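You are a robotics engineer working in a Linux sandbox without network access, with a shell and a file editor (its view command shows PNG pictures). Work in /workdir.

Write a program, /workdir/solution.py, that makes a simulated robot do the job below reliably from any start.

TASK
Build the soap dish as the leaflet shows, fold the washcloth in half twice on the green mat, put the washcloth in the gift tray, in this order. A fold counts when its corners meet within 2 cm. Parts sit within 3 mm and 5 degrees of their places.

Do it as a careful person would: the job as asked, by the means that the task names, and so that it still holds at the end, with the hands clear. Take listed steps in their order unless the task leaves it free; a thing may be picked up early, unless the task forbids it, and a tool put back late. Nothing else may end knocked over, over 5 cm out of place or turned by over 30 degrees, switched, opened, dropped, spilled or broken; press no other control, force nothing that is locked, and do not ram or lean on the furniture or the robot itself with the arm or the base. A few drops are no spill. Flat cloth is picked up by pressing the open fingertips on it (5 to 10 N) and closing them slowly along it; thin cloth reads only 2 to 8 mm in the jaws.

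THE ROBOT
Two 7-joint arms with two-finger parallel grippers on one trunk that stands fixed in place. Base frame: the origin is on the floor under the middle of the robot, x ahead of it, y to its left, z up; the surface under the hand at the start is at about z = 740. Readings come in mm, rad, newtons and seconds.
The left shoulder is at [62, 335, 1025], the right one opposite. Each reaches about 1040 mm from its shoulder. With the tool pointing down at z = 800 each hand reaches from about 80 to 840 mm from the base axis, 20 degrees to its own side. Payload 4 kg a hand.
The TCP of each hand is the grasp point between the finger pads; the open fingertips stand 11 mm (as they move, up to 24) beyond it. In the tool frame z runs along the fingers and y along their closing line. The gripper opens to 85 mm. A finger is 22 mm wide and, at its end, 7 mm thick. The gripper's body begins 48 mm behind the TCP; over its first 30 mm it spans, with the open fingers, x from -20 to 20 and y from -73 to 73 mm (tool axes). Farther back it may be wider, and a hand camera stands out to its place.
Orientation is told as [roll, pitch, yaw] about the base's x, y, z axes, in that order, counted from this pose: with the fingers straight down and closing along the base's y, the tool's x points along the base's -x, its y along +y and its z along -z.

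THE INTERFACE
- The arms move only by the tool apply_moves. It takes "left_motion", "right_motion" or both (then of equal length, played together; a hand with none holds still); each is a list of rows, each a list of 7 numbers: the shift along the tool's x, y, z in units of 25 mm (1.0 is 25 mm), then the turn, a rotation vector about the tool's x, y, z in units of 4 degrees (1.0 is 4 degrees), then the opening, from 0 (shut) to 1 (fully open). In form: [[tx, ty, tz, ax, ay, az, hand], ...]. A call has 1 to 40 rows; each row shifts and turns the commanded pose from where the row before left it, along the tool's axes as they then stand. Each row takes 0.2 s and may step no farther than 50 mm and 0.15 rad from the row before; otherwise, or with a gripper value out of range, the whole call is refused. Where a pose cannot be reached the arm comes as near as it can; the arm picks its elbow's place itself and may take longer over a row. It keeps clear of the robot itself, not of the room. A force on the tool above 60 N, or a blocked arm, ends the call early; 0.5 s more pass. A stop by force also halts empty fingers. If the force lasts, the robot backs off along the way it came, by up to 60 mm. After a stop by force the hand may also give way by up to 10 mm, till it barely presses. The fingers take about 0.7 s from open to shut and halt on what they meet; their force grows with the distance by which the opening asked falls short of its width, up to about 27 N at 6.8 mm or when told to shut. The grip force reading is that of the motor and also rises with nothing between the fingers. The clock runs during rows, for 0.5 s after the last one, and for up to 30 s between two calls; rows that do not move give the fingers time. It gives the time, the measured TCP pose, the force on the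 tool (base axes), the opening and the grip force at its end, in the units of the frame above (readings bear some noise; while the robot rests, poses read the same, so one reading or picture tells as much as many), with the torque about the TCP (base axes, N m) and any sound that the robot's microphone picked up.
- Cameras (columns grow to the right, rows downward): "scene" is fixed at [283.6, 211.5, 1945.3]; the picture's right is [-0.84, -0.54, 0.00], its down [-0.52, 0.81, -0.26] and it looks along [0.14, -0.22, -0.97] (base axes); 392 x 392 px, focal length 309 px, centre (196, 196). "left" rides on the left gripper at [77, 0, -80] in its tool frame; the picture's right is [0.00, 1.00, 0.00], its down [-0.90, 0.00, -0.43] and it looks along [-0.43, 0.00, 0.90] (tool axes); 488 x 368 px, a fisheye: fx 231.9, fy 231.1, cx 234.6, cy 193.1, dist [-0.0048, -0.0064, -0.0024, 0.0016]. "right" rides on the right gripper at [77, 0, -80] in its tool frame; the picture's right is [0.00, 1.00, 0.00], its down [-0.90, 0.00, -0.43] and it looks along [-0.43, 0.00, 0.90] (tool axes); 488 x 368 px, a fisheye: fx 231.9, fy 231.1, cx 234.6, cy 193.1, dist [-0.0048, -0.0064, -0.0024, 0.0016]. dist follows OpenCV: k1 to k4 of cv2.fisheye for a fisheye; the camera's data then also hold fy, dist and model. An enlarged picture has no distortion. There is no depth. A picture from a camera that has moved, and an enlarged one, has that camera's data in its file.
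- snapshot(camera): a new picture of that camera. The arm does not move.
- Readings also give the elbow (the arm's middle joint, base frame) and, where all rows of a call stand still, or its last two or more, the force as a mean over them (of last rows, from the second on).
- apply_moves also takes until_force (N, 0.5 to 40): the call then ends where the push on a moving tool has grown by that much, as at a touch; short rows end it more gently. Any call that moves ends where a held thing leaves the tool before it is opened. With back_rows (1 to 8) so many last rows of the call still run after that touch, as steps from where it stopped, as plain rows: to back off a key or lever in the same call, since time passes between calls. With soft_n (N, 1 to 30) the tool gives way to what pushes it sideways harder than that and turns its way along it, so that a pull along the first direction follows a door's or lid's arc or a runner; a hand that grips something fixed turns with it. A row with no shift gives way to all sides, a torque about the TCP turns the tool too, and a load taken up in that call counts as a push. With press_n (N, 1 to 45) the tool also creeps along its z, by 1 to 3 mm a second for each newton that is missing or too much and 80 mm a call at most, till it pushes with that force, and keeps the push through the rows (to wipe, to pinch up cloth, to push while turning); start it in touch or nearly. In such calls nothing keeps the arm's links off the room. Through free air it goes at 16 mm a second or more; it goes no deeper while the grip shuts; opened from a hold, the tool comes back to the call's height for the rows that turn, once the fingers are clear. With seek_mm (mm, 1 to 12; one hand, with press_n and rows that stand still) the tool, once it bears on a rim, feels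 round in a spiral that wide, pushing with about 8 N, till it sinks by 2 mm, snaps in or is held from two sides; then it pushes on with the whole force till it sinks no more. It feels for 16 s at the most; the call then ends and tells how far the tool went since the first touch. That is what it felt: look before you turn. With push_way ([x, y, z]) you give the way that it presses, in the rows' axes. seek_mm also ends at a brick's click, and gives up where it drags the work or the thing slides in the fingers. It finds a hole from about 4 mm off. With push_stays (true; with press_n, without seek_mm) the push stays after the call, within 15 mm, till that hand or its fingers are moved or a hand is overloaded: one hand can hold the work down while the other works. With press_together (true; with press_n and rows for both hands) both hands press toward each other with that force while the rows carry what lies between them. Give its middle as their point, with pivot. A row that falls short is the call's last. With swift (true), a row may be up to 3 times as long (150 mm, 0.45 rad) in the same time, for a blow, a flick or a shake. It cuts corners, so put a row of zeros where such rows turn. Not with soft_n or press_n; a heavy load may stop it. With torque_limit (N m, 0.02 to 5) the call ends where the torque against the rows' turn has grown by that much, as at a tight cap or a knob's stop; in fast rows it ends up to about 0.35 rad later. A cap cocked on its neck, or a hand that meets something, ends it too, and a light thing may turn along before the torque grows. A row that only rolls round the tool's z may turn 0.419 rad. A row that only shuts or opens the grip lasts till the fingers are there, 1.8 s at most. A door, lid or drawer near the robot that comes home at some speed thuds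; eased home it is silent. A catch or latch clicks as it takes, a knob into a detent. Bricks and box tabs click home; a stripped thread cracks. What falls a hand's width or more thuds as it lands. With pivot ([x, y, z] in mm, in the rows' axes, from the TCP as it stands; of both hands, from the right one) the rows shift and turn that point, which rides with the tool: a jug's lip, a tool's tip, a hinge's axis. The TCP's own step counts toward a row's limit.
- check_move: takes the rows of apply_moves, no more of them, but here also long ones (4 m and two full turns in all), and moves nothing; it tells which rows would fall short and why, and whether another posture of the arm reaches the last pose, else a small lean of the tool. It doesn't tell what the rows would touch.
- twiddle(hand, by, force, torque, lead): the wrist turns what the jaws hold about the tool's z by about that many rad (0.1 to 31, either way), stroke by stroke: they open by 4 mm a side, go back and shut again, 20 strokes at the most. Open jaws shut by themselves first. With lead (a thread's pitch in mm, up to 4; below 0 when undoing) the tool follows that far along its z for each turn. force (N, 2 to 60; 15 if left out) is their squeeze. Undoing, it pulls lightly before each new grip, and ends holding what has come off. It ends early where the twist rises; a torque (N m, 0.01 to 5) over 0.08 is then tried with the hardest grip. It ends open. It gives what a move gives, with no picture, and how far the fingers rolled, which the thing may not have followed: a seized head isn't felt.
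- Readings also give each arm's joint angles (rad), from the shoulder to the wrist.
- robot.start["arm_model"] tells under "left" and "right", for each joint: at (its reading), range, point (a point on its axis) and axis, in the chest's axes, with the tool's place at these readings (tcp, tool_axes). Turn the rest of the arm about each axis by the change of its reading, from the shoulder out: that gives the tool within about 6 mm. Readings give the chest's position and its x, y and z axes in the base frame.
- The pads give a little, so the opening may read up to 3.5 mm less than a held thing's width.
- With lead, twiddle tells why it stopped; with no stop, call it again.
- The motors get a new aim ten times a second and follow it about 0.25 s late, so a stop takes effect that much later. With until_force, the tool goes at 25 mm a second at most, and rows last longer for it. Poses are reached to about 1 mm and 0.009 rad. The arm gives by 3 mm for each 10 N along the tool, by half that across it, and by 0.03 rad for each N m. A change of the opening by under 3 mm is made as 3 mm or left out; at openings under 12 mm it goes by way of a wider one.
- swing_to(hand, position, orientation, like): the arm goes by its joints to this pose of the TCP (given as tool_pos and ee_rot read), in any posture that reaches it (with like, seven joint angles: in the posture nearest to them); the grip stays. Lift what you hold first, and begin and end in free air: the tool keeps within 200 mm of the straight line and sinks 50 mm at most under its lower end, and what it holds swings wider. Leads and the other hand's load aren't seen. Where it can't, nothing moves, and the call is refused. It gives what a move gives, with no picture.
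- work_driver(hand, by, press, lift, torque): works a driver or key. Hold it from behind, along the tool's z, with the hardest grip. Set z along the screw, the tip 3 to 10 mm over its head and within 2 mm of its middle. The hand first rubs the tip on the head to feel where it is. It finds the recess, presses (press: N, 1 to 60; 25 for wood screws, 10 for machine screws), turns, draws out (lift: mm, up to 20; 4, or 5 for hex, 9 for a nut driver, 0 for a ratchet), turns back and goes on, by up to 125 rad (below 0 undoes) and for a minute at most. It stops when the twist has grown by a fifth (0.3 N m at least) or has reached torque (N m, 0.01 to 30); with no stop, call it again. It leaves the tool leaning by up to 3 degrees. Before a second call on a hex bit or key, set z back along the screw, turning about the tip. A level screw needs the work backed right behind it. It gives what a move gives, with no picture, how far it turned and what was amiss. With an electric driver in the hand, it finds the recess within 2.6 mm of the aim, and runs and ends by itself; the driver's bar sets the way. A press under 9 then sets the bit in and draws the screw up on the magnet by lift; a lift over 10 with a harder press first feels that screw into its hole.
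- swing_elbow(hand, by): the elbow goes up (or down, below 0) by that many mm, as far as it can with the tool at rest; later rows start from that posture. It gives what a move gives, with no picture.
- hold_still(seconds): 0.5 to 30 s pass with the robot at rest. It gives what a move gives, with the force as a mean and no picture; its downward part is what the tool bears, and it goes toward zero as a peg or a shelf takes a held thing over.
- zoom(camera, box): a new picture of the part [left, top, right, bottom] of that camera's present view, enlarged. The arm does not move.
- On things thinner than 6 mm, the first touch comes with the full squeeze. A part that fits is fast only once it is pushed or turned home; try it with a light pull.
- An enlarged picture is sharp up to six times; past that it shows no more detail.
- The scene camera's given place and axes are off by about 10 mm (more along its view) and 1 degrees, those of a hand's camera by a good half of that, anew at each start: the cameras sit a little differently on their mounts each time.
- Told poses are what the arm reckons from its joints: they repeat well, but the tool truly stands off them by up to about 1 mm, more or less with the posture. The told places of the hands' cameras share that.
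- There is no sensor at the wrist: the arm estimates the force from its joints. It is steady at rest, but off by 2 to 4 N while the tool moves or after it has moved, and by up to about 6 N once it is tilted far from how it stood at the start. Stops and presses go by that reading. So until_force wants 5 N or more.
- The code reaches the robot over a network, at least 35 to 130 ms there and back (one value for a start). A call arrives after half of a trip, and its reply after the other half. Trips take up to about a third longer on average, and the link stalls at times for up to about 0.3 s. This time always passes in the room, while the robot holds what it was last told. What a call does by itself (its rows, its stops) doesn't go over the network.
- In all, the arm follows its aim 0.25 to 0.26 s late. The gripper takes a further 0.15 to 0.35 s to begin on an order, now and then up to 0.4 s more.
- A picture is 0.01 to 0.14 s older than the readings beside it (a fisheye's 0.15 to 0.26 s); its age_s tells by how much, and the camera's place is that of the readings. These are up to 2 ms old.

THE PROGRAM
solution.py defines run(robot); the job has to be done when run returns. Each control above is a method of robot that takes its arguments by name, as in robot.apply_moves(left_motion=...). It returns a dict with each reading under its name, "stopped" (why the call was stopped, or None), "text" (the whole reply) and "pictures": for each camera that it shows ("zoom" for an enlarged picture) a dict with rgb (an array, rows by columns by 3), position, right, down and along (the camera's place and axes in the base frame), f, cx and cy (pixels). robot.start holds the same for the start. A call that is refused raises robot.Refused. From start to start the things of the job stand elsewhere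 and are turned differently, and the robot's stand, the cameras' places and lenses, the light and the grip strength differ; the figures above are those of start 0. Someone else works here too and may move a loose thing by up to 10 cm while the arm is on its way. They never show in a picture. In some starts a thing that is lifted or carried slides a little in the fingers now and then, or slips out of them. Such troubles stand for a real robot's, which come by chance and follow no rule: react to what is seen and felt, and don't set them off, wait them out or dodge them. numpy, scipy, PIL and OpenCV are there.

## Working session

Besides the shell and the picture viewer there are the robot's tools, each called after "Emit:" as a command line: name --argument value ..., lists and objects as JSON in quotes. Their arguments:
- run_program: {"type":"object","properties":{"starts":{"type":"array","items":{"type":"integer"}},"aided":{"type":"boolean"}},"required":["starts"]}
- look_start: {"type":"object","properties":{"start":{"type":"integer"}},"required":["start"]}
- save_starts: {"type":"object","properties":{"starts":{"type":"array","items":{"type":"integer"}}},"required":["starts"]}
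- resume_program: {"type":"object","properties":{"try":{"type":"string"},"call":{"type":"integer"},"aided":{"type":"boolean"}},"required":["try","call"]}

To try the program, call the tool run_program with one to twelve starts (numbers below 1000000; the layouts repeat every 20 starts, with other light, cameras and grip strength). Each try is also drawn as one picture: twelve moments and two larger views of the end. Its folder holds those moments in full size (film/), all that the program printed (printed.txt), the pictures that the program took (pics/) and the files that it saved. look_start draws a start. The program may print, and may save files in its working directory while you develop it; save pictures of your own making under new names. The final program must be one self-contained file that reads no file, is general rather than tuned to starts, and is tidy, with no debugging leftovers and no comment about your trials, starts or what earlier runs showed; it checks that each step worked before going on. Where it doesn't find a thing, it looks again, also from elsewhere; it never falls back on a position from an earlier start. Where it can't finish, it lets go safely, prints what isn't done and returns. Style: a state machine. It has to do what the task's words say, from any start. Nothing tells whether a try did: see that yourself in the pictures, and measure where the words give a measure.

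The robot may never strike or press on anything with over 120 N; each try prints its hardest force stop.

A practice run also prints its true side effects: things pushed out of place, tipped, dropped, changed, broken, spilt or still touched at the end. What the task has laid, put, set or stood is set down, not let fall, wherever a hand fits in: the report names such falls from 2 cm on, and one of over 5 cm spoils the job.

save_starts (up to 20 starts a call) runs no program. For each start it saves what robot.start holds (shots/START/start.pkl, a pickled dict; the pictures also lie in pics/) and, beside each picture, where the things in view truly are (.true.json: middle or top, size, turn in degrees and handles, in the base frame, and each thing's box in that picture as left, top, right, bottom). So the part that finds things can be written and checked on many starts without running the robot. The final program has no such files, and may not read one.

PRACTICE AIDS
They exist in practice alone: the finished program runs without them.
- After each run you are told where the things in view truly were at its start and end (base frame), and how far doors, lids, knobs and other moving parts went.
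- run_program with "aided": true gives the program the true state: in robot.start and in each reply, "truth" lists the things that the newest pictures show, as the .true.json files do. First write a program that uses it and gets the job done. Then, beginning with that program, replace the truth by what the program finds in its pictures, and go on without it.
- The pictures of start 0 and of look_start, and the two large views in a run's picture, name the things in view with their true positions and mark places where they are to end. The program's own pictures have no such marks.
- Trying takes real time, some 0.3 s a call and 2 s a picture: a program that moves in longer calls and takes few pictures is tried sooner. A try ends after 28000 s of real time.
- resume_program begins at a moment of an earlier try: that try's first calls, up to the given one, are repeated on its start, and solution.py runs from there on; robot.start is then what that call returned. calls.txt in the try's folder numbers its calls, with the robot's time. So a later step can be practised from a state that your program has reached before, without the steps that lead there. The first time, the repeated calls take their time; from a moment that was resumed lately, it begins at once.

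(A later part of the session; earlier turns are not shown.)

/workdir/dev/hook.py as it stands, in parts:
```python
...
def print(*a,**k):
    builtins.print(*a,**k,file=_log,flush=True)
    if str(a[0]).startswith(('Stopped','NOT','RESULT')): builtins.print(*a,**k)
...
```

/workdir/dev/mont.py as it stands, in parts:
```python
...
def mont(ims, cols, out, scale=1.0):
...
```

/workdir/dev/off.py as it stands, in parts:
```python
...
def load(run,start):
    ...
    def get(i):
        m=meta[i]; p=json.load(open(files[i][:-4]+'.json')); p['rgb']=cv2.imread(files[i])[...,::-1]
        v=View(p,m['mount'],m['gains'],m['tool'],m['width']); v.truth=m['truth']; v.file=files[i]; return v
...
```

```bash
cd /workdir; cat src/s27_shapes.py src/s30_arms.py
```

```text
# ---------------------------------------------------------------- rigid things

class Shape:
    """A rigid thing made of boxes (pairs of opposite corners), with tests for three kinds of colour:
    its own, that of its background, and that of things which may cover it.
    """

    def __init__(self, boxes, colour, backing, cover, spacing, skip_foot=False):
        self.boxes = np.sort(np.array(boxes, float), axis=1)
        self.colour, self.backing, self.cover = colour, backing, cover
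        self.top = self.boxes[:, 1, 2].max()
        points, ways = [], []
        for box, axis in itertools.product(self.boxes, range(3)):
            count = math.ceil((box[1, axis] - box[0, axis]) / spacing)
            steps = box[0, axis] + (np.arange(count) + 0.5) / count * (box[1, axis] - box[0, axis])
            for one, other in itertools.product(box[:, (axis + 1) % 3], box[:, (axis + 2) % 3]):
                edge = np.column_stack([steps, np.full(count, one), np.full(count, other)])
                points.append(np.roll(edge, axis, axis=1))
                ways.append(np.tile(np.eye(3)[axis], (count, 1)))
        points, ways = np.concatenate(points), np.concatenate(ways)
        keep = points[:, 2] > self.boxes[:, 0, 2].min() + (5 if skip_foot else -1)
        self.points, self.ways = points[keep], ways[keep]

    def outline(self, view, place):
        """Points of the outline that the view shows, and the outward ways there, in the shape's axes."""
        eye = (view.eye - place[:3]) @ axes_of(place)
        outward = np.cross(self.ways, self.points - eye)
        outward /= length(outward)[:, None] + 1e-9
        before, after = (rays_meet(self.boxes, eye, self.points + step * outward) for step in (-0.2, 0.2))
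        outward *= np.where(before, 1, -1)[:, None]
        points, outward = self.points[before != after], outward[before != after]
        beyond = placed(points + 1.5 * outward, place)
        shown = (rays_meet(self.boxes, eye, points - 1.5 * outward) & ~rays_meet(self.boxes, eye, points + 1.5 * outward)
                 & ~view.behind_fingers(beyond) & view.shows(beyond))
        return points[shown], outward[shown]

    def stencils(self, yaw, grain):
        """Filters that average a plan over the shape's footprint, turned by yaw, and over a band around it."""
        count = math.ceil((length(self.boxes[..., :2]).max() + 14) / grain)
        local = turned(np.stack(np.mgrid[-count:count + 1, -count:count + 1], -1) * grain, -yaw)[..., None, :]
        gap = np.maximum(self.boxes[:, 0, :2] - local, local - self.boxes[:, 1, :2]).max(-1).min(-1)
        return [(part / part.sum()).astype(np.float32) for part in (gap <= 0, (gap > 5) & (gap < 11))]

    def candidates(self, view, centre, half, z):
        """Rough poses at the height z at which the view shows something like this shape, the likeliest first."""
        grain = 2.0 if self.boxes.max() < 100 else 4.0
        plan = Plan(view, centre, half, z + self.top, grain)
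        masks = [(test(plan.rgb) | self.cover(plan.rgb)).astype(np.float32) for test in (self.colour, self.backing)]
        yaws = np.arange(36) * PI / 36
        scores = np.array([sum(cv2.filter2D(mask, -1, stencil, borderType=cv2.BORDER_CONSTANT)
                               for mask, stencil in zip(masks, self.stencils(yaw, grain))) - 1 for yaw in yaws])
        best, found = cv2.GaussianBlur(scores.max(0), (0, 0), 0.8), []
        while best.max() > 0.45 and len(found) < 16:
            cell = np.unravel_index(best.argmax(), best.shape)
            found.append(pose(*plan.xy[cell], z, yaws[scores[:, cell[0], cell[1]].argmax()]))
            local = abs(turned(plan.xy - plan.xy[cell], -found[-1][5]))
            best[(local < self.boxes[:, 1, :2].max(0) + [15, 7]).all(-1)] = 0
        return found

    def edges(self, view, place, reach):
        """Pairs the outline with the edges of the shape's colour that lie within reach of it.

        Gives the points, their outward ways, the edges' pixels, the ways in the picture (a pixel's width
        long, in mm), and which points have an edge. Points under a cover are left out.
        """
        points, outward = self.outline(view, place)
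        if len(points) < 12:
            return None
        pixels = view.project(placed(points, place))
        ways = view.project(placed(points + outward, place)) - pixels
        scale = length(ways)[:, None] + 1e-9
        ways /= scale
        margin = 3
        half = int(np.clip(reach * np.median(scale), 2, 60)) + margin
        steps = np.arange(-half, half + 1)
        middle = steps[margin:-margin]
        strips = view.colours(pixels[:, None] + steps[None, :, None] * ways[:, None])
        tint = np.stack(tints(strips), -1)
        score = length(tint[:, 4:] - tint[:, :-4])[:, 1:-1] * (1 - 0.5 * abs(middle) / half)
        score *= self.colour(strips)[:, :-2 * margin] & self.backing(strips)[:, 2 * margin:]
        best, found = score.argmax(1), score.max(1) > 0.08
        hues = strips[np.arange(len(points))[:, None], best[:, None] + np.arange(2 * margin + 1)]
        hues -= hues.mean(-1, keepdims=True)
        contrast = hues[:, :1] - hues[:, -1:]
        share = ((hues - hues[:, -1:]) * contrast).sum(-1) / ((contrast ** 2).sum(-1) + 1e-9)
        offset = middle[best] - margin - 0.5 + np.clip(share, 0, 1).sum(1)
        bare = found | ~self.cover(strips[:, half + margin])
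        return [part[bare] for part in (points, outward, pixels + offset[:, None] * ways, ways / scale, found)]

    def fit(self, view, guess, slack, reach, whole=False):
        """Moves a pose till the outline lies on the picture's edges; slack tells how far each part may be off.

        Gives the pose and a grade from 0 to 1: the share of the outline that matches on its third best side
        or, with whole, all round.
        """
        def misses(change):
            return ((view.project(placed(points, guess + change * slack)) - edges) * ways).sum(1)

        change = np.zeros(6)
        for span in (reach, reach, reach / 2, 2.0, 1.2):
            pairs = self.edges(view, guess + change * slack, span)
            if pairs is None or pairs[-1].sum() < 12:
                return guess, 0.0
            points, outward, edges, ways, found = pairs
            tolerance = max(span / 2, 1.8 * np.median(length(ways)))
            for _ in range(5):
                miss = misses(change)
                slopes = np.column_stack([(misses(change + 1e-3 * step) - miss) / 1e-3 for step in np.eye(6)])
                weighted = slopes.T * found / (1 + (2 * miss / tolerance) ** 2)
                change -= np.linalg.solve(weighted @ slopes + np.eye(6), weighted @ miss + change)
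        matched = found & (abs(misses(change)) < tolerance + 0.1)
        sides = np.round(np.arctan2(outward[:, 1], outward[:, 0]) / (PI / 2)) % 4
        shares = [matched[sides == side].mean() if (sides == side).sum() >= 5 else 0.0 for side in range(4)]
        return guess + change * slack, matched.mean() if whole else sorted(shares)[1]

    def find(self, view, centre, half, z, slack):
        """All poses about a centre at which the view shows this shape."""
        fits = [self.fit(view, guess, slack, 8.0) for guess in self.candidates(view, centre, half, z)]
        return [place for place, grade in fits if grade > 0.35]


def block(size, colour, spacing):
    half = np.array(size) / 2
    return Shape([[-half, half]], colour, lambda rgb: ~colour(rgb), is_nothing, spacing)


def frame_boxes():
    boxes = []
    for side in (-1, 1):
        boxes.append([[-81, side * 34.3, 0], [81, side * 39, 17]])
        boxes.append([[-81, side * 22.2, 0], [81, side * 34.3, POCKET_FLOOR]])
        boxes.append([[side * 69, -22.2, 0], [side * 79, 22.2, 8.8]])
        for start, end in zip([-81] + [u + 6.8 for u in POCKETS], [u - 6.8 for u in POCKETS] + [81]):
            boxes.append([[start, side * 22.2, POCKET_FLOOR], [end, side * 34.3, 17]])
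    return boxes


POCKETS = (-65, -39, -13, 13, 39, 65)
POCKET_FLOOR = 10.0
TRAY_FLOOR = 745.0
FRAME = Shape(frame_boxes(), is_brown, is_green, is_part, 2.0, skip_foot=True)
TRAY = Shape([[[-134, -109, 0], [134, 109, 24]]], is_white, is_green, is_goods, 5.0, skip_foot=True)
SLAT = block((66.6, 11.8, 18), is_tan, 1.0)
TOPPLED_SLAT = block((66.6, 17.8, 12), is_tan, 1.0)
SOAP = block((77.4, 51.4, 25), is_violet, 1.5)

GOOD_GRADE = 0.55
LYING = pose(20, 20, 0.2, 0.3)              # slack of a thing that lies flat at a known height
KNOWN = pose(0.3, 0.3, 0.2, 0.004)           # ... that has just been measured
LOOSE = pose(20, 20, 4, 0.3, 0.1)           # ... that may lie on something
GRIPPED = pose(10, 10, 0.1, 0.01, 0.005)    # ... that sits in the fingers as it was taken
SLIPPED = pose(10, 10, 4, 0.01, 0.2)        # ... that has moved in them


def seat(frame, pocket):
    """The pose of a slat in this pocket of the frame."""
    return pose(*placed(np.array([pocket, 0, POCKET_FLOOR + SLAT.top]), frame), frame[5] + PI / 2)


def soap_seat(frame):
    return raised(frame, POCKET_FLOOR + 2 * SLAT.top + SOAP.top)


# ---------------------------------------------------------------- arms

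def bearing(hand, point):
    return heading(np.asarray(point[:2]) - SHOULDER[hand][:2])


def wrist_yaw(hand, point, yaw, period=PI):
    """Of the yaws that differ from this one by whole periods, the one in the middle of the wrist's range."""
    middle = bearing(hand, point) + PI
    return middle + wrap(yaw - middle, period)


def stretch(hand, place):
    """How far the wrist is from the shoulder at this pose."""
    return length(place[:3] - HAND_LENGTH * tool_axes(place)[:, 2] - SHOULDER[hand])


def lookout(point, height, yaw, pitch=0.2):
    """The pose that puts the hand's camera this high over a point of the mat."""
    place = pose(point[0], point[1], MAT + height, yaw, pitch)
    place[:3] -= tool_axes(place) @ CAMERA
    return place


def within_reach(hand, place):
    """This pose, pitched no more than the arm needs to reach it, or as helps most."""
    options = [place + pose(0, 0, 0, pitch=pitch) for pitch in sorted(np.arange(-11, 12) * 0.05, key=abs)]
    return min(options, key=lambda option: max(stretch(hand, option), ARM_REACH))


class Arms:
    """Both arms with their grippers and cameras."""

    def __init__(self, robot):
        self.robot = robot
        self.reading = robot.hold_still(seconds=0.5)
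        self.asked = {hand: min(self.width(hand), FULL_WIDTH) for hand in HANDS}
        self.mount = {hand: np.zeros(6) for hand in HANDS}
        self.gains = {hand: np.ones(3, np.float32) for hand in HANDS}
        self.lens = {hand: robot.snapshot(camera=hand)['pictures'][hand] for hand in HANDS}

    def width(self, hand):
        return self.reading[hand + '_width']

    def place(self, hand):
        """The measured pose, with a yaw that counts the wrist's whole turns."""
        point = self.reading[hand + '_tool_pos']
        roll, pitch, yaw = self.reading[hand + '_ee_rot']
        rough = PI + bearing(hand, point) - SIDE[hand] * self.reading[hand + '_joint angles'][6]
        return pose(*point, rough + wrap(yaw - rough), pitch, roll)

    def play(self, paths, **options):
        """Plays (pose, width) paths of equal length. Gives the reason if that was stopped."""
        for first in range(0, len(next(iter(paths.values()))), 40):
            motions = {}
            for hand, path in paths.items():
                before, rows = self.place(hand), []
                for place, width in path[first:first + 40]:
                    axes = tool_axes(before)
                    shift = (place[:3] - before[:3]) @ axes / 25
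                    turn = Rotation.from_matrix(axes.T @ tool_axes(place)).as_rotvec(degrees=True) / 4
                    rows.append([*shift.tolist(), *turn.tolist(), float(width) / FULL_WIDTH])
                    before, self.asked[hand] = place, width
                motions[hand + '_motion'] = rows
            self.reading = self.robot.apply_moves(**motions, **options)
            for line in self.reading['text'].split('\n'):  #DEV
                if any(w in line for w in ('reach', 'heard', 'sound', 'left the', 'blocked', 'above')): print('  !!', line[:170])  #DEV
            if self.reading['stopped']:
                return self.reading['stopped']
        return None

    def move(self, routes, width=None, step=40.0, rest=0, **options):
        """Takes each hand along straight lines through its poses, in step with the other hand."""
        paths = {hand: [] for hand in routes}
        starts = {hand: self.place(hand) for hand in routes}
        for goals in zip(*routes.values()):
            legs = {hand: goal - starts[hand] for hand, goal in zip(routes, goals)}
            count = math.ceil(max(max(length(leg[:3]) / step, length(leg[3:]) / 0.12, 1) for leg in legs.values()))
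            for hand, leg in legs.items():
                opening = self.asked[hand] if width is None else width
                paths[hand] += [(starts[hand] + leg * (row + 1) / count, opening) for row in range(count)]
                starts[hand] = starts[hand] + leg
        return self.play({hand: path + path[-1:] * rest for hand, path in paths.items()}, **options)

    def go(self, hand, *goals, **options):
        return self.move({hand: goals}, **options)

    def travel(self, hand, goal, **options):
        """Goes to a pose, rising first if it lies higher and coming down last if it lies lower."""
        start = self.place(hand)
        climb = goal[2] - start[2]
        corner = raised(start, min(climb, 40)) if climb > 0 else raised(goal, min(-climb, 40))
        return self.go(hand, corner, goal, **options)

    def grip(self, hand, *widths, **options):
        return self.play({hand: [(self.place(hand), width) for width in widths]}, **options)

    def swing(self, hand, goal):
        """Goes to a pose by the joints, ending with the elbow up and the wrist in the middle of its range."""
        self.reading = self.robot.swing_to(hand=hand, position=goal[:3].tolist(), orientation=goal[3:].tolist(),
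                                           like=[0, 0.4, 0, 1.5, 0, 1.2, 0])

    def look(self, hand, point, radius):
        """An enlarged view of what lies within the radius of a point."""
        place, lens = self.place(hand), self.lens[hand]
        local = ((np.asarray(point[:3]) - place[:3]) @ tool_axes(place) - CAMERA) @ CAMERA_AXES
        off_axis = math.atan2(length(local[:2]), local[2])
        centre = [lens['cx'], lens['cy']] + lens['f'] * off_axis * unit(heading(local))
        half = min(lens['f'] * math.atan2(radius, length(local)), 170.0)
        centre = np.clip(centre, half + 8, np.array(lens['rgb'].shape[1::-1]) - half - 8)
        reply = self.robot.zoom(camera=hand, box=np.r_[centre - half, centre + half].tolist())
        self.truth = reply.get('truth')  #DEV
        return View(reply['pictures']['zoom'], self.mount[hand], self.gains[hand], place, self.width(hand))
```

```bash
cd /workdir; cat src/s40_dish.py src/s60_cloth.py src/s90_job.py
```

```text
# ---------------------------------------------------------------- the soap dish

READY = {'left': pose(430, 230, 1000, PI), 'right': pose(430, -330, 1000, PI)}
PARKED = {'left': pose(330, 400, 1000, PI), 'right': pose(330, -400, 1000, PI)}
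CARRY = 776.0                   # a part's underside clears the tray's rim and the other parts
RIM = FRAME.top - POCKET_FLOOR  # how deep the pockets are


def grasp_pose(part, yaw, depth):
    """The right tool's pose with its TCP this far behind the part's middle, leaning if it has to reach."""
    grasp = within_reach('right', pose(*part[:2], part[2] + depth, wrist_yaw('right', part, yaw)))
    grasp[:3] = part[:3] - depth * tool_axes(grasp)[:, 2]
    return grasp


class DishStates:
    """The states that build the dish, all with the right hand. Each returns the next state."""

    def scan(self, spots, height):
        """Views from over these spots, one after the other."""
        for spot in spots:
            place = lookout([max(spot[0], 350), spot[1]], height, PI)
            if stretch('right', place) < ARM_REACH + 10:
                self.arms.travel('right', place, width=None if self.holding else FULL_WIDTH, rest=2)
                yield self.arms.look('right', [*spot, MAT], 1.1 * height)

    def locate(self, shape, near):
        """Finds the frame or the tray on the mat, looking first where it was last seen."""
        spots = ([] if near is None else [near[:2]]) + [(x, y) for x in (560, 400, 700) for y in (-280, -80, -450)]
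        for view in self.scan(spots, 340 if shape is TRAY else 280):
            found = shape.find(view, view.eye, 330, MAT, LYING)
            if found:
                return found[0]
        raise Trouble('the tray was not found' if shape is TRAY else 'the frame was not found')

    def is_seated(self, view, pocket):
        goal = seat(self.frame, pocket)
        slat, grade = SLAT.fit(view, goal, LYING, 2.5)
        if grade > 0.2: print('    seated?', pocket, ((slat - goal)[:3] @ axes_of(goal)).round(1), '%.2f' % grade)  #DEV
        return grade > GOOD_GRADE and length(slat[:2] - goal[:2]) < 1.8 and abs(slat[5] - goal[5]) < 0.04

    def view_frame(self):
        """Measures the frame from straight above, searching for it if it has been moved."""
        for _ in range(3):
            place = lookout(self.frame, 170, wrist_yaw('right', self.frame, self.frame[5] + PI / 2), 0.05)
            self.arms.travel('right', place, width=None if self.holding else 60, rest=2)
            view = self.arms.look('right', raised(self.frame, 20), 110)
            frame, grade = FRAME.fit(view, self.frame, LYING, 6.0)
            print('    frame', (frame - self.frame)[[0, 1, 2]].round(1), 'grade %.2f' % grade)  #DEV
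            if grade > GOOD_GRADE:
                self.frame = frame
                return view
            self.frame = self.locate(FRAME, self.frame)
        raise Trouble('the frame could not be measured')

    def inspect_dish(self):
        """Looks at the dish and goes on with whatever it lacks."""
        view = self.view_frame()
        goal = soap_seat(self.frame)
        soap, grade = SOAP.fit(view, goal, LYING, 10.0)
        if grade > GOOD_GRADE and not self.empty:
            print('    soap', (soap - goal).round(2), grade)  #DEV
            if length(soap[:2] - goal[:2]) < 1.8 and abs(soap[5] - goal[5]) < 0.05:
                self.done.add('dish')
                return self.find_cloth
            self.soap = soap
            return self.pick_soap
        self.empty = [pocket for pocket in POCKETS if not self.is_seated(view, pocket)]
        self.slats = self.loose_slats(view, self.frame, 110) + self.slats
        return self.pick_slat if self.empty else self.find_soap

    def loose_slats(self, view, centre, half):
        seats = [seat(self.frame, pocket) for pocket in POCKETS if pocket not in self.empty]
        found = SLAT.find(view, centre, half, TRAY_FLOOR + 7, LOOSE)
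        return [slat for slat in found if all(length(slat[:2] - other[:2]) > 8 for other in seats + self.slats)]

    def part_spots(self):
        """Where to look for a loose part: the tray, the frame, then farther round them."""
        middle = (self.tray[:2] + self.frame[:2]) / 2
        around = [middle + offset for offset in ([0, 0], [0, 200], [0, -200], [230, 0], [-120, 170], [-120, -170])]
        return [self.tray[:2], self.frame[:2] + [30, 0]] + around

    def find_slats(self):
        self.slats = []
        for view in self.scan(self.part_spots(), 230):
            self.slats = self.loose_slats(view, view.eye, 220)
            if self.slats:
                print('    slats', len(self.slats))  #DEV
                return self.pick_slat
        raise Trouble('a slat was not found')

    def close_look(self, shapes, rough, yaw, width):
        """Hovers over a part and gives its shape and exact pose; both are None if it isn't there any more."""
        self.arms.travel('right', grasp_pose(rough, yaw, 64), width=width, rest=2)
        view = self.arms.look('right', rough, 65)
        shape, place, grade = max(((shape, *shape.fit(view, rough, LOOSE, 7.0)) for shape in shapes),
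                                  key=lambda fit: fit[2])
        print('    close', '%.2f' % grade, place.round(2))  #DEV
        if grade < GOOD_GRADE:
            return None, None
        floor = TRAY_FLOOR if self.over_tray(place) else MAT
        if abs(place[2] - shape.top - floor) < 4.5 and abs(place[4]) < 0.06:
            place = shape.fit(view, pose(*place[:2], floor + shape.top, place[5]), LYING, 3.0)[0]
        return shape, place

    def over_tray(self, point):
        return (abs(turned(point[:2] - self.tray[:2], -self.tray[5])) < TRAY.boxes[0, 1, :2]).all()

    def take(self, shape, part, grasp, size):
        """Goes down round a part, shuts the fingers on it and lifts it. Tells whether they hold it."""
        arms, opening = self.arms, self.arms.asked['right']
        arms.go('right', raised(grasp, 26), raised(grasp, 14), step=20)
        arms.go('right', grasp, step=4, until_force=8)
        arms.grip('right', 0)
        print('    take', (arms.place('right')[2] - grasp[2]).round(1), arms.width('right'))  #DEV
        self.holding = shape, size
        if not self.still_holds():
            arms.grip('right', opening)
            arms.go('right', raised(grasp, 50))
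            return False
        self.held, self.held_by, self.misses = part, arms.place('right'), 0
        arms.go('right', raised(self.held_by, max(CARRY + shape.top - part[2], 15)), step=15, rest=2)
        return self.still_holds()

    def still_holds(self):
        if self.holding and abs(self.arms.width('right') - self.holding[1]) > 3.5:
            print('    LOST', self.arms.width('right'))  #DEV
            self.holding = None
        return self.holding is not None

    def let_go(self, gap, rise):
        """Opens the fingers by a gap and draws them straight up."""
        self.arms.grip('right', min(self.arms.width('right') + gap, FULL_WIDTH))
        self.holding = None
        self.arms.go('right', raised(self.arms.place('right'), rise), step=15)

    def measure_held(self):
        """Sees how the part sits in the fingers now. Tells whether that was plain to see."""
        shape, tool = self.holding[0], self.arms.place('right')
        expected = follow(self.held, self.held_by, tool)
        view = self.arms.look('right', expected, shape.boxes.max() + 16)
        place, grade = shape.fit(view, expected, GRIPPED, 4.0)
        print('    held', ((place - expected)[:3] @ axes_of(expected)).round(1), '%.2f' % grade)  #DEV
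        if grade < 0.8:
            slipped, slipped_grade = shape.fit(view, expected, SLIPPED, 14.0)
            print('    slipped?', ((slipped - expected)[:3] @ axes_of(expected)).round(1), slipped[4].round(2), '%.2f' % slipped_grade)  #DEV
            if slipped_grade > grade + 0.25:
                place, grade = slipped, slipped_grade
        if grade > 0.4:
            self.held, self.held_by = place, tool
        return grade > 0.4

    def tool_for(self, goal):
        """The tool's pose that brings the held part to the goal, or to the goal turned end for end."""
        tool = follow(self.held_by, self.held, goal)
        return follow(self.held_by, self.held, goal + pose(0, 0, 0, wrist_yaw('right', tool, tool[5]) - tool[5]))

    def line_up(self, place_in):
        """Brings the held part over its place in the frame and measures both. Gives the tool's pose for
        setting it down, or None if the part is lost or sits badly in the fingers.
        """
        arms = self.arms
        for _ in range(3):
            goal = place_in(self.frame)
            over = raised(self.tool_for(goal), max(CARRY + self.holding[0].top - goal[2], 14))
            arms.travel('right', raised(over, 8), step=30)
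            arms.go('right', over, rest=2)
            if not self.still_holds():
                return None
            view = arms.look('right', (2 * goal + self.frame) / 3, 85)
            frame, grade = FRAME.fit(view, self.frame, KNOWN, 2.0, whole=True)
            print('    frame', (frame - self.frame)[[0, 1, 2]].round(1), 'grade %.2f' % grade)  #DEV
            if grade > GOOD_GRADE:
                if not self.measure_held() or abs(self.held[4] - self.held_by[4]) > 0.7:
                    return None
                return self.tool_for(place_in(frame))
            self.view_frame()
        return None

    def pick_slat(self):
        if not self.slats:
            return self.find_slats
        rough = self.slats.pop(0)
        shape, slat = self.close_look([SLAT, TOPPLED_SLAT], rough, rough[5], 30)
        if shape is None:
            return self.find_slats
        if shape is TOPPLED_SLAT:
            self.slats.insert(0, slat)
            return self.stand_slat_up
        if not self.take(SLAT, slat, grasp_pose(slat, slat[5], 26), 12):
            return self.find_slats
        self.measure_held()
        return self.set_slat

    def set_slat(self):
        """Lowers the slat into the first empty pocket; if it meets the rim, aims anew and then feels for it."""
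        arms, pocket = self.arms, self.empty[0]
        goal = self.line_up(lambda frame: seat(frame, pocket))
        if goal is None or self.misses > 2:
            return self.put_aside
        print('    correction', (goal - arms.place('right')).round(2))  #DEV
        arms.go('right', raised(goal, 17), raised(goal, RIM + 3), step=10)
        arms.go('right', raised(goal, -2), step=1.7, until_force=5)
        short = arms.place('right')[2] - goal[2]
        print('    short by', (arms.place('right') - goal).round(1)[:3], arms.reading['right_contact_force'])  #DEV
        if short > 2.5 and self.misses:
            arms.grip('right', 0, 0, 0, 0, press_n=6, seek_mm=3)
            short = arms.place('right')[2] - goal[2]
            print('    sought', (arms.place('right') - goal).round(1)[:3])  #DEV
        if short > 2.5:
            self.misses += 1
            arms.go('right', raised(goal, 20), step=10)
            return self.set_slat
        self.let_go(4, 30)
        return self.inspect_dish

    def bare_spot(self):
        """A pose on the mat, to the left of the dish and the tray, with nothing near it."""
        spots = [self.frame[:2] + [70, side] for side in (190, 260, 330)]
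        for view in self.scan(spots, 230):
            plan = Plan(view, view.eye, 130, MAT, 2.0)
            room = cv2.distanceTransform(is_green(plan.rgb).astype(np.uint8), cv2.DIST_L2, 3) * plan.grain
            if room.max() > 70:
                free = plan.xy[room > 70]
                return pose(*free[length(free - self.frame[:2]).argmin()], MAT)
        raise Trouble('there is no room to put a part aside')

    def put_aside(self):
        """Sets a part that sits badly in the fingers down on the mat, to be taken anew."""
        if self.still_holds():
            shape = self.holding[0]
            goal = self.tool_for(raised(self.bare_spot(), shape.top))
            self.arms.travel('right', raised(goal, 40))
            self.arms.go('right', raised(goal, -8), step=3, until_force=6)
            self.let_go(14, 40)
            self.aside = goal[:2]
        self.slats = []
        return self.inspect_dish

    def stand_slat_up(self):
        raise Trouble('toppled')

    def find_soap(self):
        for view in self.scan(self.part_spots(), 230):
            found = SOAP.find(view, view.eye, 220, TRAY_FLOOR + SOAP.top, LOOSE)
            if found:
                self.soap = found[0]
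                return self.pick_soap
        raise Trouble('the soap was not found')

    def pick_soap(self):
        """Takes the soap by its long sides, or by its ends if the hand has to lean to reach it."""
        across = grasp_pose(self.soap, self.soap[5], 64)
        turn, size = (0, 52) if abs(across[4]) < 0.2 and stretch('right', across) < ARM_REACH + 8 else (PI / 2, 78)
        shape, soap = self.close_look([SOAP], self.soap, self.soap[5] + turn, min(size + 24, FULL_WIDTH))
        if shape is None or not self.take(SOAP, soap, grasp_pose(soap, soap[5] + turn, 16), size):
            return self.find_soap
        self.measure_held()
        return self.set_soap

    def set_soap(self):
        goal = self.line_up(soap_seat)
        if goal is None:
            return self.put_aside
        self.arms.go('right', raised(goal, 6), step=10)
        self.arms.go('right', raised(goal, -4), step=1.7, until_force=5)
        print('    short by', (self.arms.place('right') - goal).round(1)[:3], self.arms.reading['right_contact_force'])  #DEV
        self.let_go(12, 40)
        return self.inspect_dish


class ClothStates:
    def find_cloth(self):
        return None

# ---------------------------------------------------------------- the job

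STEPS = {'dish': 'build the soap dish', 'folds': 'fold the washcloth twice', 'tray': 'put the washcloth in the tray'}


class Job(DishStates, ClothStates):
    """The state machine: what is known so far, and the states that begin the job."""

    def __init__(self, robot):
        self.arms = Arms(robot)
        self.done = set()
        self.visits = {}
        self.frame = self.tray = self.soap = self.holding = self.held = self.held_by = None
        self.empty, self.slats, self.misses = list(POCKETS), [], 0

    def get_ready(self):
        for hand in HANDS:
            self.arms.swing(hand, READY[hand])
        return self.calibrate

    def calibrate(self):
        """Learns each hand camera's mount and colour cast from three views of the mat."""
        arms, views = self.arms, {hand: [] for hand in HANDS}
        ahead = 500 + 60 * self.visits['calibrate'] - 40
        spots = {'left': (ahead, 190), 'right': (ahead, -240)}
        for twist, height in ((-1.4, 240), (0, 330), (1.4, 240)):
            arms.move({hand: [lookout(spots[hand], height, PI + twist * SIDE[hand])] for hand in HANDS},
                      width=FULL_WIDTH, rest=2)
            for hand in HANDS:
                views[hand].append(arms.look(hand, [*spots[hand], MAT], 0.9 * height))
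        mounts = {hand: fit_mount(views[hand]) for hand in HANDS}
        if any(mount is None for mount in mounts.values()):
            return self.calibrate
        arms.mount, arms.gains = mounts, {hand: fit_gains(views[hand]) for hand in HANDS}
        arms.move({'left': [PARKED['left']], 'right': [READY['right']]})
        return self.survey

    def survey(self):
        self.tray = self.locate(TRAY, None)
        self.frame = self.locate(FRAME, self.tray - pose(150, 0, 0))
        return self.inspect_dish

    def run(self):
        state = self.get_ready
        try:
            while state:
                name = state.__name__
                print(name, self.arms.reading['t'])  #DEV
                self.visits[name] = self.visits.get(name, 0) + 1
                if self.visits[name] > 24:
                    raise Trouble('too many tries at ' + name.replace('_', ' '))
                state = state()
        except Trouble as trouble:
            print('Stopped:', trouble)
        for step, words in STEPS.items():
            print('Done:' if step in self.done else 'NOT done:', words)


def run(robot):
    Job(robot).run()
```

```bash
cd /workdir; cat dev/hook.py dev/e4.py dev/off.py dev/build.sh dev/mont.py dev/m.sh; ls runs/014_start0 | head; for s in 0 5; do echo == $s; cat runs/014_start$s/log.txt | grep -v '^\[view' | head -150 | cut -c1-130; done
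```

```text
import builtins
_log=open('log.txt','w')
def print(*a,**k):
    builtins.print(*a,**k,file=_log,flush=True)
    if str(a[0]).startswith(('Stopped','NOT','RESULT')): builtins.print(*a,**k)
np.set_printoptions(precision=2,suppress=True,linewidth=200)
import pickle
_meta=[]
_look=Arms.look
def _wrapped(self,hand,*a,**k):
    v=_look(self,hand,*a,**k)
    _meta.append(dict(hand=hand,mount=self.mount[hand].copy(),gains=self.gains[hand].copy(),tool=v.tool,width=v.width,truth=self.truth,t=self.reading['t']))
    pickle.dump(_meta,open('meta.pkl','wb')); print('      [view %d]'%(len(_meta)-1))
    return v
Arms.look=_wrapped

def _dish_result(job):
    T=[]
    for h,c in (('right',job.frame),):
        job.arms.travel('right',lookout(c,250,PI),rest=1); job.arms.look('right',c,200); T=job.arms.truth or []
    fr=[t for t in T if 'frame' in t['name']]
    if not fr: return
    f=pose(*fr[0]['centre'][:2],MAT,math.radians(fr[0]['yaw'])); o=[]
    for t in T:
        if t['name']=='wooden slat' or 'soap bar' in t['name']:
            l=(np.array(t['centre'])-f[:3])@axes_of(f); o.append((round(l[0]),round(l[1]),round(l[2]),t['tilt'],round(wrap(t['yaw']-fr[0]['yaw'],90))))
    print('RESULT',sorted(o),job.visits)
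def run(robot):
    j=Job(robot); j.run()
    if not j.holding: _dish_result(j)
import glob,pickle,json,sys,os
sys.path.insert(0,'/workdir/dev')
from mont import mont
exec(''.join(open(f).read() for f in sorted(glob.glob('/workdir/src/s*.py'))))
np.set_printoptions(precision=2,suppress=True,linewidth=200)
def overlay(view,items,k=2):
    im=cv2.resize(view.rgb[...,::-1].clip(0,255).astype(np.uint8),None,fx=k,fy=k,interpolation=cv2.INTER_CUBIC)
    for shape,place in items:
        p,_=shape.outline(view,place)
        for u in view.project(placed(p,place)): cv2.circle(im,(int((u[0]*k+(k-1)/2)*8),int((u[1]*k+(k-1)/2)*8)),8,(0,255,255),-1,cv2.LINE_AA,3)
    return im
def load(run,start):
    d=f'/workdir/runs/{run}_start{start}'
    files=sorted(glob.glob(d+'/pics/*_zoom.png'),key=lambda f:int(os.path.basename(f).split('_')[0])); meta=pickle.load(open(d+'/meta.pkl','rb'))
    def get(i):
        m=meta[i]; p=json.load(open(files[i][:-4]+'.json')); p['rgb']=cv2.imread(files[i])[...,::-1]
        v=View(p,m['mount'],m['gains'],m['tool'],m['width']); v.truth=m['truth']; v.file=files[i]; return v
    get.n=len(meta); get.meta=meta
    return get
#!/bin/bash
# build.sh [extra files...] : dev build; build.sh final : stripped
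cd /workdir
if [ "$1" == final ]; then cat src/s*.py | grep -v '#DEV' | cat -s > /tmp/f.py; python3 dev/tidy.py /tmp/f.py > solution.py; else cat src/s*.py "$@" > solution.py; fi
python3 -m py_compile solution.py
import sys, cv2, numpy as np
def mont(ims, cols, out, scale=1.0):
    ims=[cv2.imread(i) if isinstance(i,str) else i for i in ims]
    ims=[cv2.resize(i,None,fx=scale,fy=scale,interpolation=cv2.INTER_AREA if scale<1 else cv2.INTER_CUBIC) for i in ims]
    H=max(i.shape[0] for i in ims); W=max(i.shape[1] for i in ims)
    rows=(len(ims)+cols-1)//cols
    g=np.zeros((rows*H,cols*W,3),np.uint8)
    for k,i in enumerate(ims):
        if i.ndim==2: i=np.dstack([i]*3)
        g[(k//cols)*H:(k//cols)*H+i.shape[0],(k%cols)*W:(k%cols)*W+i.shape[1]]=i
    cv2.imwrite(out,g)
if __name__=='__main__':
    mont(sys.argv[4:], int(sys.argv[2]), sys.argv[1], float(sys.argv[3]))
#!/bin/bash
# m.sh RUN scale name1 name2 ... : rows = names, columns = starts
R=$1; S=$2; shift; shift
D=$(ls -d runs/${R}_start* | sort -V); N=$(echo "$D" | wc -l); F=""
for n in "$@"; do for d in $D; do [ -f $d/$n ] && F="$F $d/$n" || F="$F dev/blank.png"; done; done
python3 dev/mont.py v/a.png ${COLS:-$N} $S $F; echo $D
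calls.txt
film
film.png
log.txt
meta.pkl
pics
printed.txt
solution.py
== 0
get_ready 1.1
calibrate 17.3
      [view 0]
      [view 1]
      [view 2]
      [view 3]
      [view 4]
      [view 5]
mount [-1.01 -2.94 -7.42] [-0.24  0.29 -0.1 ] 688 0.17
mount [  1.09   1.72 -12.14] [ 0.45 -0.54  0.35] 539 0.19
survey 31.9
      [view 6]
      [view 7]
inspect_dish 35.7
      [view 8]
    frame [-8. -6. -0.] grade 0.00
      [view 9]
      [view 10]
    frame [-0.6  0.2 -0.1] grade 0.88
pick_slat 43.2
      [view 11]
    close 0.00 [ 360.82 -324.82  773.17    0.     -0.28    1.53]
find_slats 47.7
      [view 12]
    slats 6
pick_slat 51.6
      [view 13]
    close 1.00 [ 583.82 -252.67  751.74    0.     -0.      0.05]
    take 0.6 11.9
      [view 14]
    held [ 0.1 -0.5 -0. ] 1.00
set_slat 58.8
      [view 15]
    frame [ 0.3 -0.2 -0.1] grade 0.98
      [view 16]
    held [ 0.3 -0.1 -0. ] 1.00
    correction [  0.27  -0.62 -26.07   0.    -0.     0.  ]
    short by [0.4 0.3 0.5] [-0.4, -1.0, 1.9]
inspect_dish 68.3
      [view 17]
    frame [ 0.3 -0.3 -0.1] grade 0.60
    seated? -65 [-0.1 -0.2 -0. ] 0.66
pick_slat 70.0
      [view 18]
    close 0.00 [ 360.64 -320.45  772.52    0.     -0.3     1.53]
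find_slats 74.5
      [view 19]
    slats 5
pick_slat 78.4
      [view 20]
    close 1.00 [ 589.18 -366.03  751.98    0.     -0.01    0.04]
    take 0.0 11.9
      [view 21]
    held [-0.1 -1.  -0. ] 0.95
set_slat 85.5
      [view 22]
    frame [-0.3  0.  -0.1] grade 0.95
      [view 23]
    held [ 0.8 -0.1 -0. ] 0.88
    correction [ -1.17   0.21 -25.83  -0.     0.     0.  ]
    short by [ 0.2 -0.5  2.9] [0.3, -1.2, 1.9]
set_slat 93.3
      [view 24]
    frame [-0.5  0.3  0.1] grade 0.95
      [view 25]
    held [ 0.4  0.2 -0. ] 0.97
    correction [ -1.06   0.03 -26.01   0.     0.    -0.01]
    short by [ 0.1 -0.3  2.9] [0.5, -0.7, 1.6]
    sought [ 3.1 -0.3  2.3]
inspect_dish 118.2
      [view 26]
    frame [ 1.3  0.5 -0.1] grade 0.68
    seated? -65 [ 0.  -0.3 -0. ] 0.66
    seated? -39 [-0.5  0.5 -0.1] 0.99
pick_slat 120.0
      [view 27]
    close 1.00 [ 590.99 -404.6   751.75    0.      0.      0.05]
    take 0.2 11.9
      [view 28]
    held [-0.2 -0.9 -0. ] 0.95
set_slat 128.2
      [view 29]
    frame [-0.3 -0.1 -0. ] grade 0.81
      [view 30]
    held [ 0.9 -0.4 -0. ] 0.91
    correction [ -1.26   0.79 -25.76   0.    -0.    -0.01]
    short by [ 0.2 -0.6  2.7] [0.0, -0.6, 1.8]
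set_slat 135.7
      [view 31]
    frame [-0.5 -0.1 -0. ] grade 0.83
      [view 32]
    held [ 0.1  0.  -0. ] 0.88
    correction [ -1.03  -0.19 -25.95   0.    -0.01  -0.  ]
    short by [ 0.5 -0.4  2.4] [0.1, 0.2, 1.9]
inspect_dish 143.2
      [view 33]
    frame [-1.2 -0.6 -0. ] grade 0.64
    seated? -65 [ 0.2 -0.3  0. ] 0.57
    seated? -39 [-0.5  0.5 -0.1] 0.70
    seated? -13 [-0.5  0.3 -0. ] 0.99
pick_slat 144.8
      [view 34]
    close 1.00 [ 582.28 -214.95  751.64    0.      0.01    0.05]
    take 0.5 11.9
      [view 35]
    held [-0.3 -1.2 -0. ] 0.95
set_slat 153.2
      [view 36]
    frame [ 0.   0.2 -0. ] grade 0.89
      [view 37]
    held [ 0.1  0.1 -0. ] 1.00
    correction [ -0.85  -0.1  -26.09   0.    -0.     0.  ]
    short by [ 0.1 -0.2 -0.1] [-0.4, -0.3, 1.3]
inspect_dish 162.4
      [view 38]
    frame [-0.3  0.  -0. ] grade 0.63
    seated? -65 [ 0.2 -0.2 -0. ] 0.60
    seated? -39 [-0.4  0.6 -0.1] 0.77
    seated? -13 [-0.5  0.3 -0. ] 0.99
    seated? 13 [-0.5 -0.2 -0. ] 0.99
pick_slat 163.9
      [view 39]
    close 1.00 [ 586.21 -290.65  752.54    0.     -0.02    0.05]
    take 0.1 11.9
      [view 40]
    held [-0.4  0.1 -0. ] 0.95
set_slat 172.3
      [view 41]
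    frame [ 0.  -0.1 -0. ] grade 0.76
      [view 42]
    held [ 0.6 -0.1 -0. ] 1.00
    correction [ -0.25  -0.47 -26.3    0.    -0.    -0.  ]
    short by [0.5 0.2 0. ] [-0.7, -0.4, 2.1]
inspect_dish 181.1
      [view 43]
    frame [ 0.4  0.2 -0. ] grade 0.63
    seated? -65 [ 0.2 -0.3 -0. ] 0.60
    seated? -39 [-0.5  0.5 -0.1] 0.73
    seated? -13 [-0.4  0.4 -0. ] 0.99
    seated? 13 [-0.5 -0.2 -0. ] 0.99
    seated? 39 [ 0.2 -0.5  0. ] 0.88
pick_slat 182.9
      [view 44]
    close 1.00 [ 587.62 -328.56  752.25    0.     -0.02    0.04]
    take -0.5 11.9
      [view 45]
    held [-0.3 -0.4 -0. ] 0.97
set_slat 191.3
      [view 46]
    frame [-0.2 -0.1  0. ] grade 0.62
== 5
get_ready 1.1
calibrate 18.2
      [view 0]
      [view 1]
      [view 2]
      [view 3]
      [view 4]
      [view 5]
mount [-2.12  7.32 -0.06] [ 0.56 -0.25  0.3 ] 774 0.16
mount [-0.42 -2.19 -5.71] [-0.18 -0.39 -0.08] 484 0.23
survey 32.4
      [view 6]
      [view 7]
inspect_dish 36.0
      [view 8]
    frame [ 0.5 -0.6 -0. ] grade 0.79
pick_slat 38.9
find_slats 38.9
      [view 9]
    slats 6
pick_slat 41.7
      [view 10]
    close 1.00 [ 715.83 -168.09  753.04    0.      0.02    2.96]
    take -0.4 12.2
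      [view 11]
    held [-0.  -0.2 -0. ] 0.95
set_slat 49.5
      [view 12]
    frame [-0.1  0.   0.1] grade 0.87
      [view 13]
    held [-0.4  0.2 -0. ] 1.00
    correction [ -0.03   0.02 -25.33  -0.    -0.    -0.  ]
    short by [ 0.5 -0.  -0.1] [0.2, 0.1, 4.9]
inspect_dish 59.7
      [view 14]
    frame [0.  0.2 0. ] grade 0.42
      [view 15]
      [view 16]
    frame [ 0.2 -0.2 -0.1] grade 0.67
pick_slat 65.6
      [view 17]
    close 1.00 [ 680.72 -354.8   752.28    0.      0.01    2.96]
    take 0.6 12.2
      [view 18]
    held [ 0.5  0.  -0. ] 1.00
set_slat 74.3
      [view 19]
    frame [-0.   0.1 -0. ] grade 0.89
      [view 20]
    held [-1.6 -0.2  0. ] 0.97
    correction [ -1.33  -0.16 -25.66  -0.     0.    -0.  ]
    short by [0.6 0.3 4.8] [-0.6, 0.7, 2.1]
set_slat 83.3
      [view 21]
    frame [ 0.2  0.  -0. ] grade 0.89
      [view 22]
    held [ 4.7 -0.2  0. ] 0.00
    slipped? [-4.6  0.2 -0.2] -0.34 0.12
put_aside 85.3
      [view 23]
inspect_dish 96.1
      [view 24]
    frame [-0.2  0.3 -0.1] grade 0.60
pick_slat 98.3
find_slats 98.3
      [view 25]
    slats 5
pick_slat 101.1
      [view 26]
    close 0.00 [ 688.73 -320.64  745.97    0.      0.03    2.96]
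find_slats 103.2
      [view 27]
    slats 5
pick_slat 105.2
      [view 28]
    close 1.00 [ 620.99 -318.38  752.5     0.      0.01    2.94]
    take 0.0 12.2
      [view 29]
    held [-0.  -0.3 -0. ] 0.95
set_slat 112.3
      [view 30]
    frame [ 0.3 -0.1 -0. ] grade 0.90
      [view 31]
    held [-1.1  0.1  0. ] 0.97
    correction [ -0.56  -0.25 -26.07   0.    -0.     0.  ]
    short by [ 1.   0.9 15.4] [-0.4, -0.8, -0.1]
set_slat 119.2
      [view 32]
    frame [ 0.2  0.  -0. ] grade 0.87
      [view 33]
    held [4.3 0.1 0. ] 0.69
    slipped? [-4.  -0.1  3.8] -0.14 0.83
    correction [  4.58   0.33 -25.98  -0.    -0.     0.  ]
    short by [ 0.   0.7 15. ] [-1.9, -2.4, 2.0]
    sought [ 3.   0.7 14.8]
set_slat 141.5
      [view 34]
    frame [ 0.6 -0.1 -0.1] grade 0.80
      [view 35]
    held [-0.1  0.1  0. ] 0.70
    slipped? [-3.2  0.3  1.9] -0.03 0.68
    correction [  0.52  -0.02 -26.74  -0.    -0.    -0.  ]
    short by [ 0.6  0.4 15. ] [-0.1, -0.5, 3.0]
    sought [ 1.4 -2.5 14.7]
set_slat 163.8
      [view 36]
    frame [ 0.7  0.  -0.1] grade 0.90
      [view 37]
    held [ 0.1 -0.2  0. ] 0.72
    slipped? [-11.   -0.4   6.3] -0.15 0.83
put_aside 165.9
      [view 38]
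inspect_dish 176.6
      [view 39]
    frame [ 1.1 -0.1 -0.1] grade 0.69
pick_slat 179.0
find_slats 179.0
      [view 40]
    slats 4
pick_slat 181.7
      [view 41]
    close 1.00 [ 709.14 -205.36  753.13    0.      0.02    2.96]
    take 0.6 12.2
      [view 42]
    held [ 0.6  0.  -0. ] 0.93
set_slat 189.6
      [view 43]
    frame [-0. -0.  0.] grade 0.79
      [view 44]
    held [-1.1  0.2  0. ] 0.94
    correction [ -2.31  -0.74 -26.26  -0.01   0.    -0.  ]
    short by [1.7 0.4 4.4] [-0.7, -1.0, 1.3]
set_slat 198.3
      [view 45]
    frame [ 0. -0.  0.] grade 0.87
      [view 46]
    held [-2.5 -0.   0. ] 0.18
    slipped? [-11.8   0.3   0.2] -0.08 0.44
    correction [-14.11  -0.31 -26.9    0.     0.08  -0.  ]
    short by [0.1 0.2 6.9] [-0.5, -1.2, 1.3]
    sought [-1.7 -1.5  6.6]
set_slat 221.5
      [view 47]
    frame [ 0.2 -0.4 -0. ] grade 0.54
      [view 48]
    frame [ 1. -1.  0.] grade 0.57
      [view 49]
    frame [ 0.1 -0.   0. ] grade 0.90
      [view 50]
    held [-3.4 -0.2 -0. ] 0.06
```

```bash
cd /workdir; cat > /tmp/a.py <<'E'
import sys; sys.path.insert(0,'dev')
from off import *
g=load('014',5); g0=load('014',0)
ims=[g(i).file for i in (13,14,16,19,20,22)]+[g0(i).file for i in (17,23,43)]
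mont(ims,3,'v/a.png',0.9)
print(cv2.imread(ims[0]).shape)
for t in g(16).truth: print(t['name'],t['centre'],t['yaw'],t.get('tilt'))
E
python3 /tmp/a.py
```

```text
(488, 488, 3)
soap dish frame [434.0, -139.0, 748.0] -86.0 0
wooden slat [681.0, -356.0, 754.0] -11.0 0
wooden slat [688.0, -318.0, 754.0] -11.0 0
wooden slat [695.0, -281.0, 754.0] -11.0 0
wooden slat [702.0, -243.0, 754.0] -11.0 0
wooden slat [709.0, -206.0, 754.0] -11.0 0
wooden slat [439.0, -205.0, 759.0] 4.0 0
violet soap bar [607.0, -245.0, 757.0] 79.0 0Traceback (most recent call last):
  File "/tmp/a.py", line 7, in <module>
    for t in g(16).truth: print(t['name'],t['centre'],t['yaw'],t.get('tilt'))
                                                      ~^^^^^^^
KeyError: 'yaw'
```

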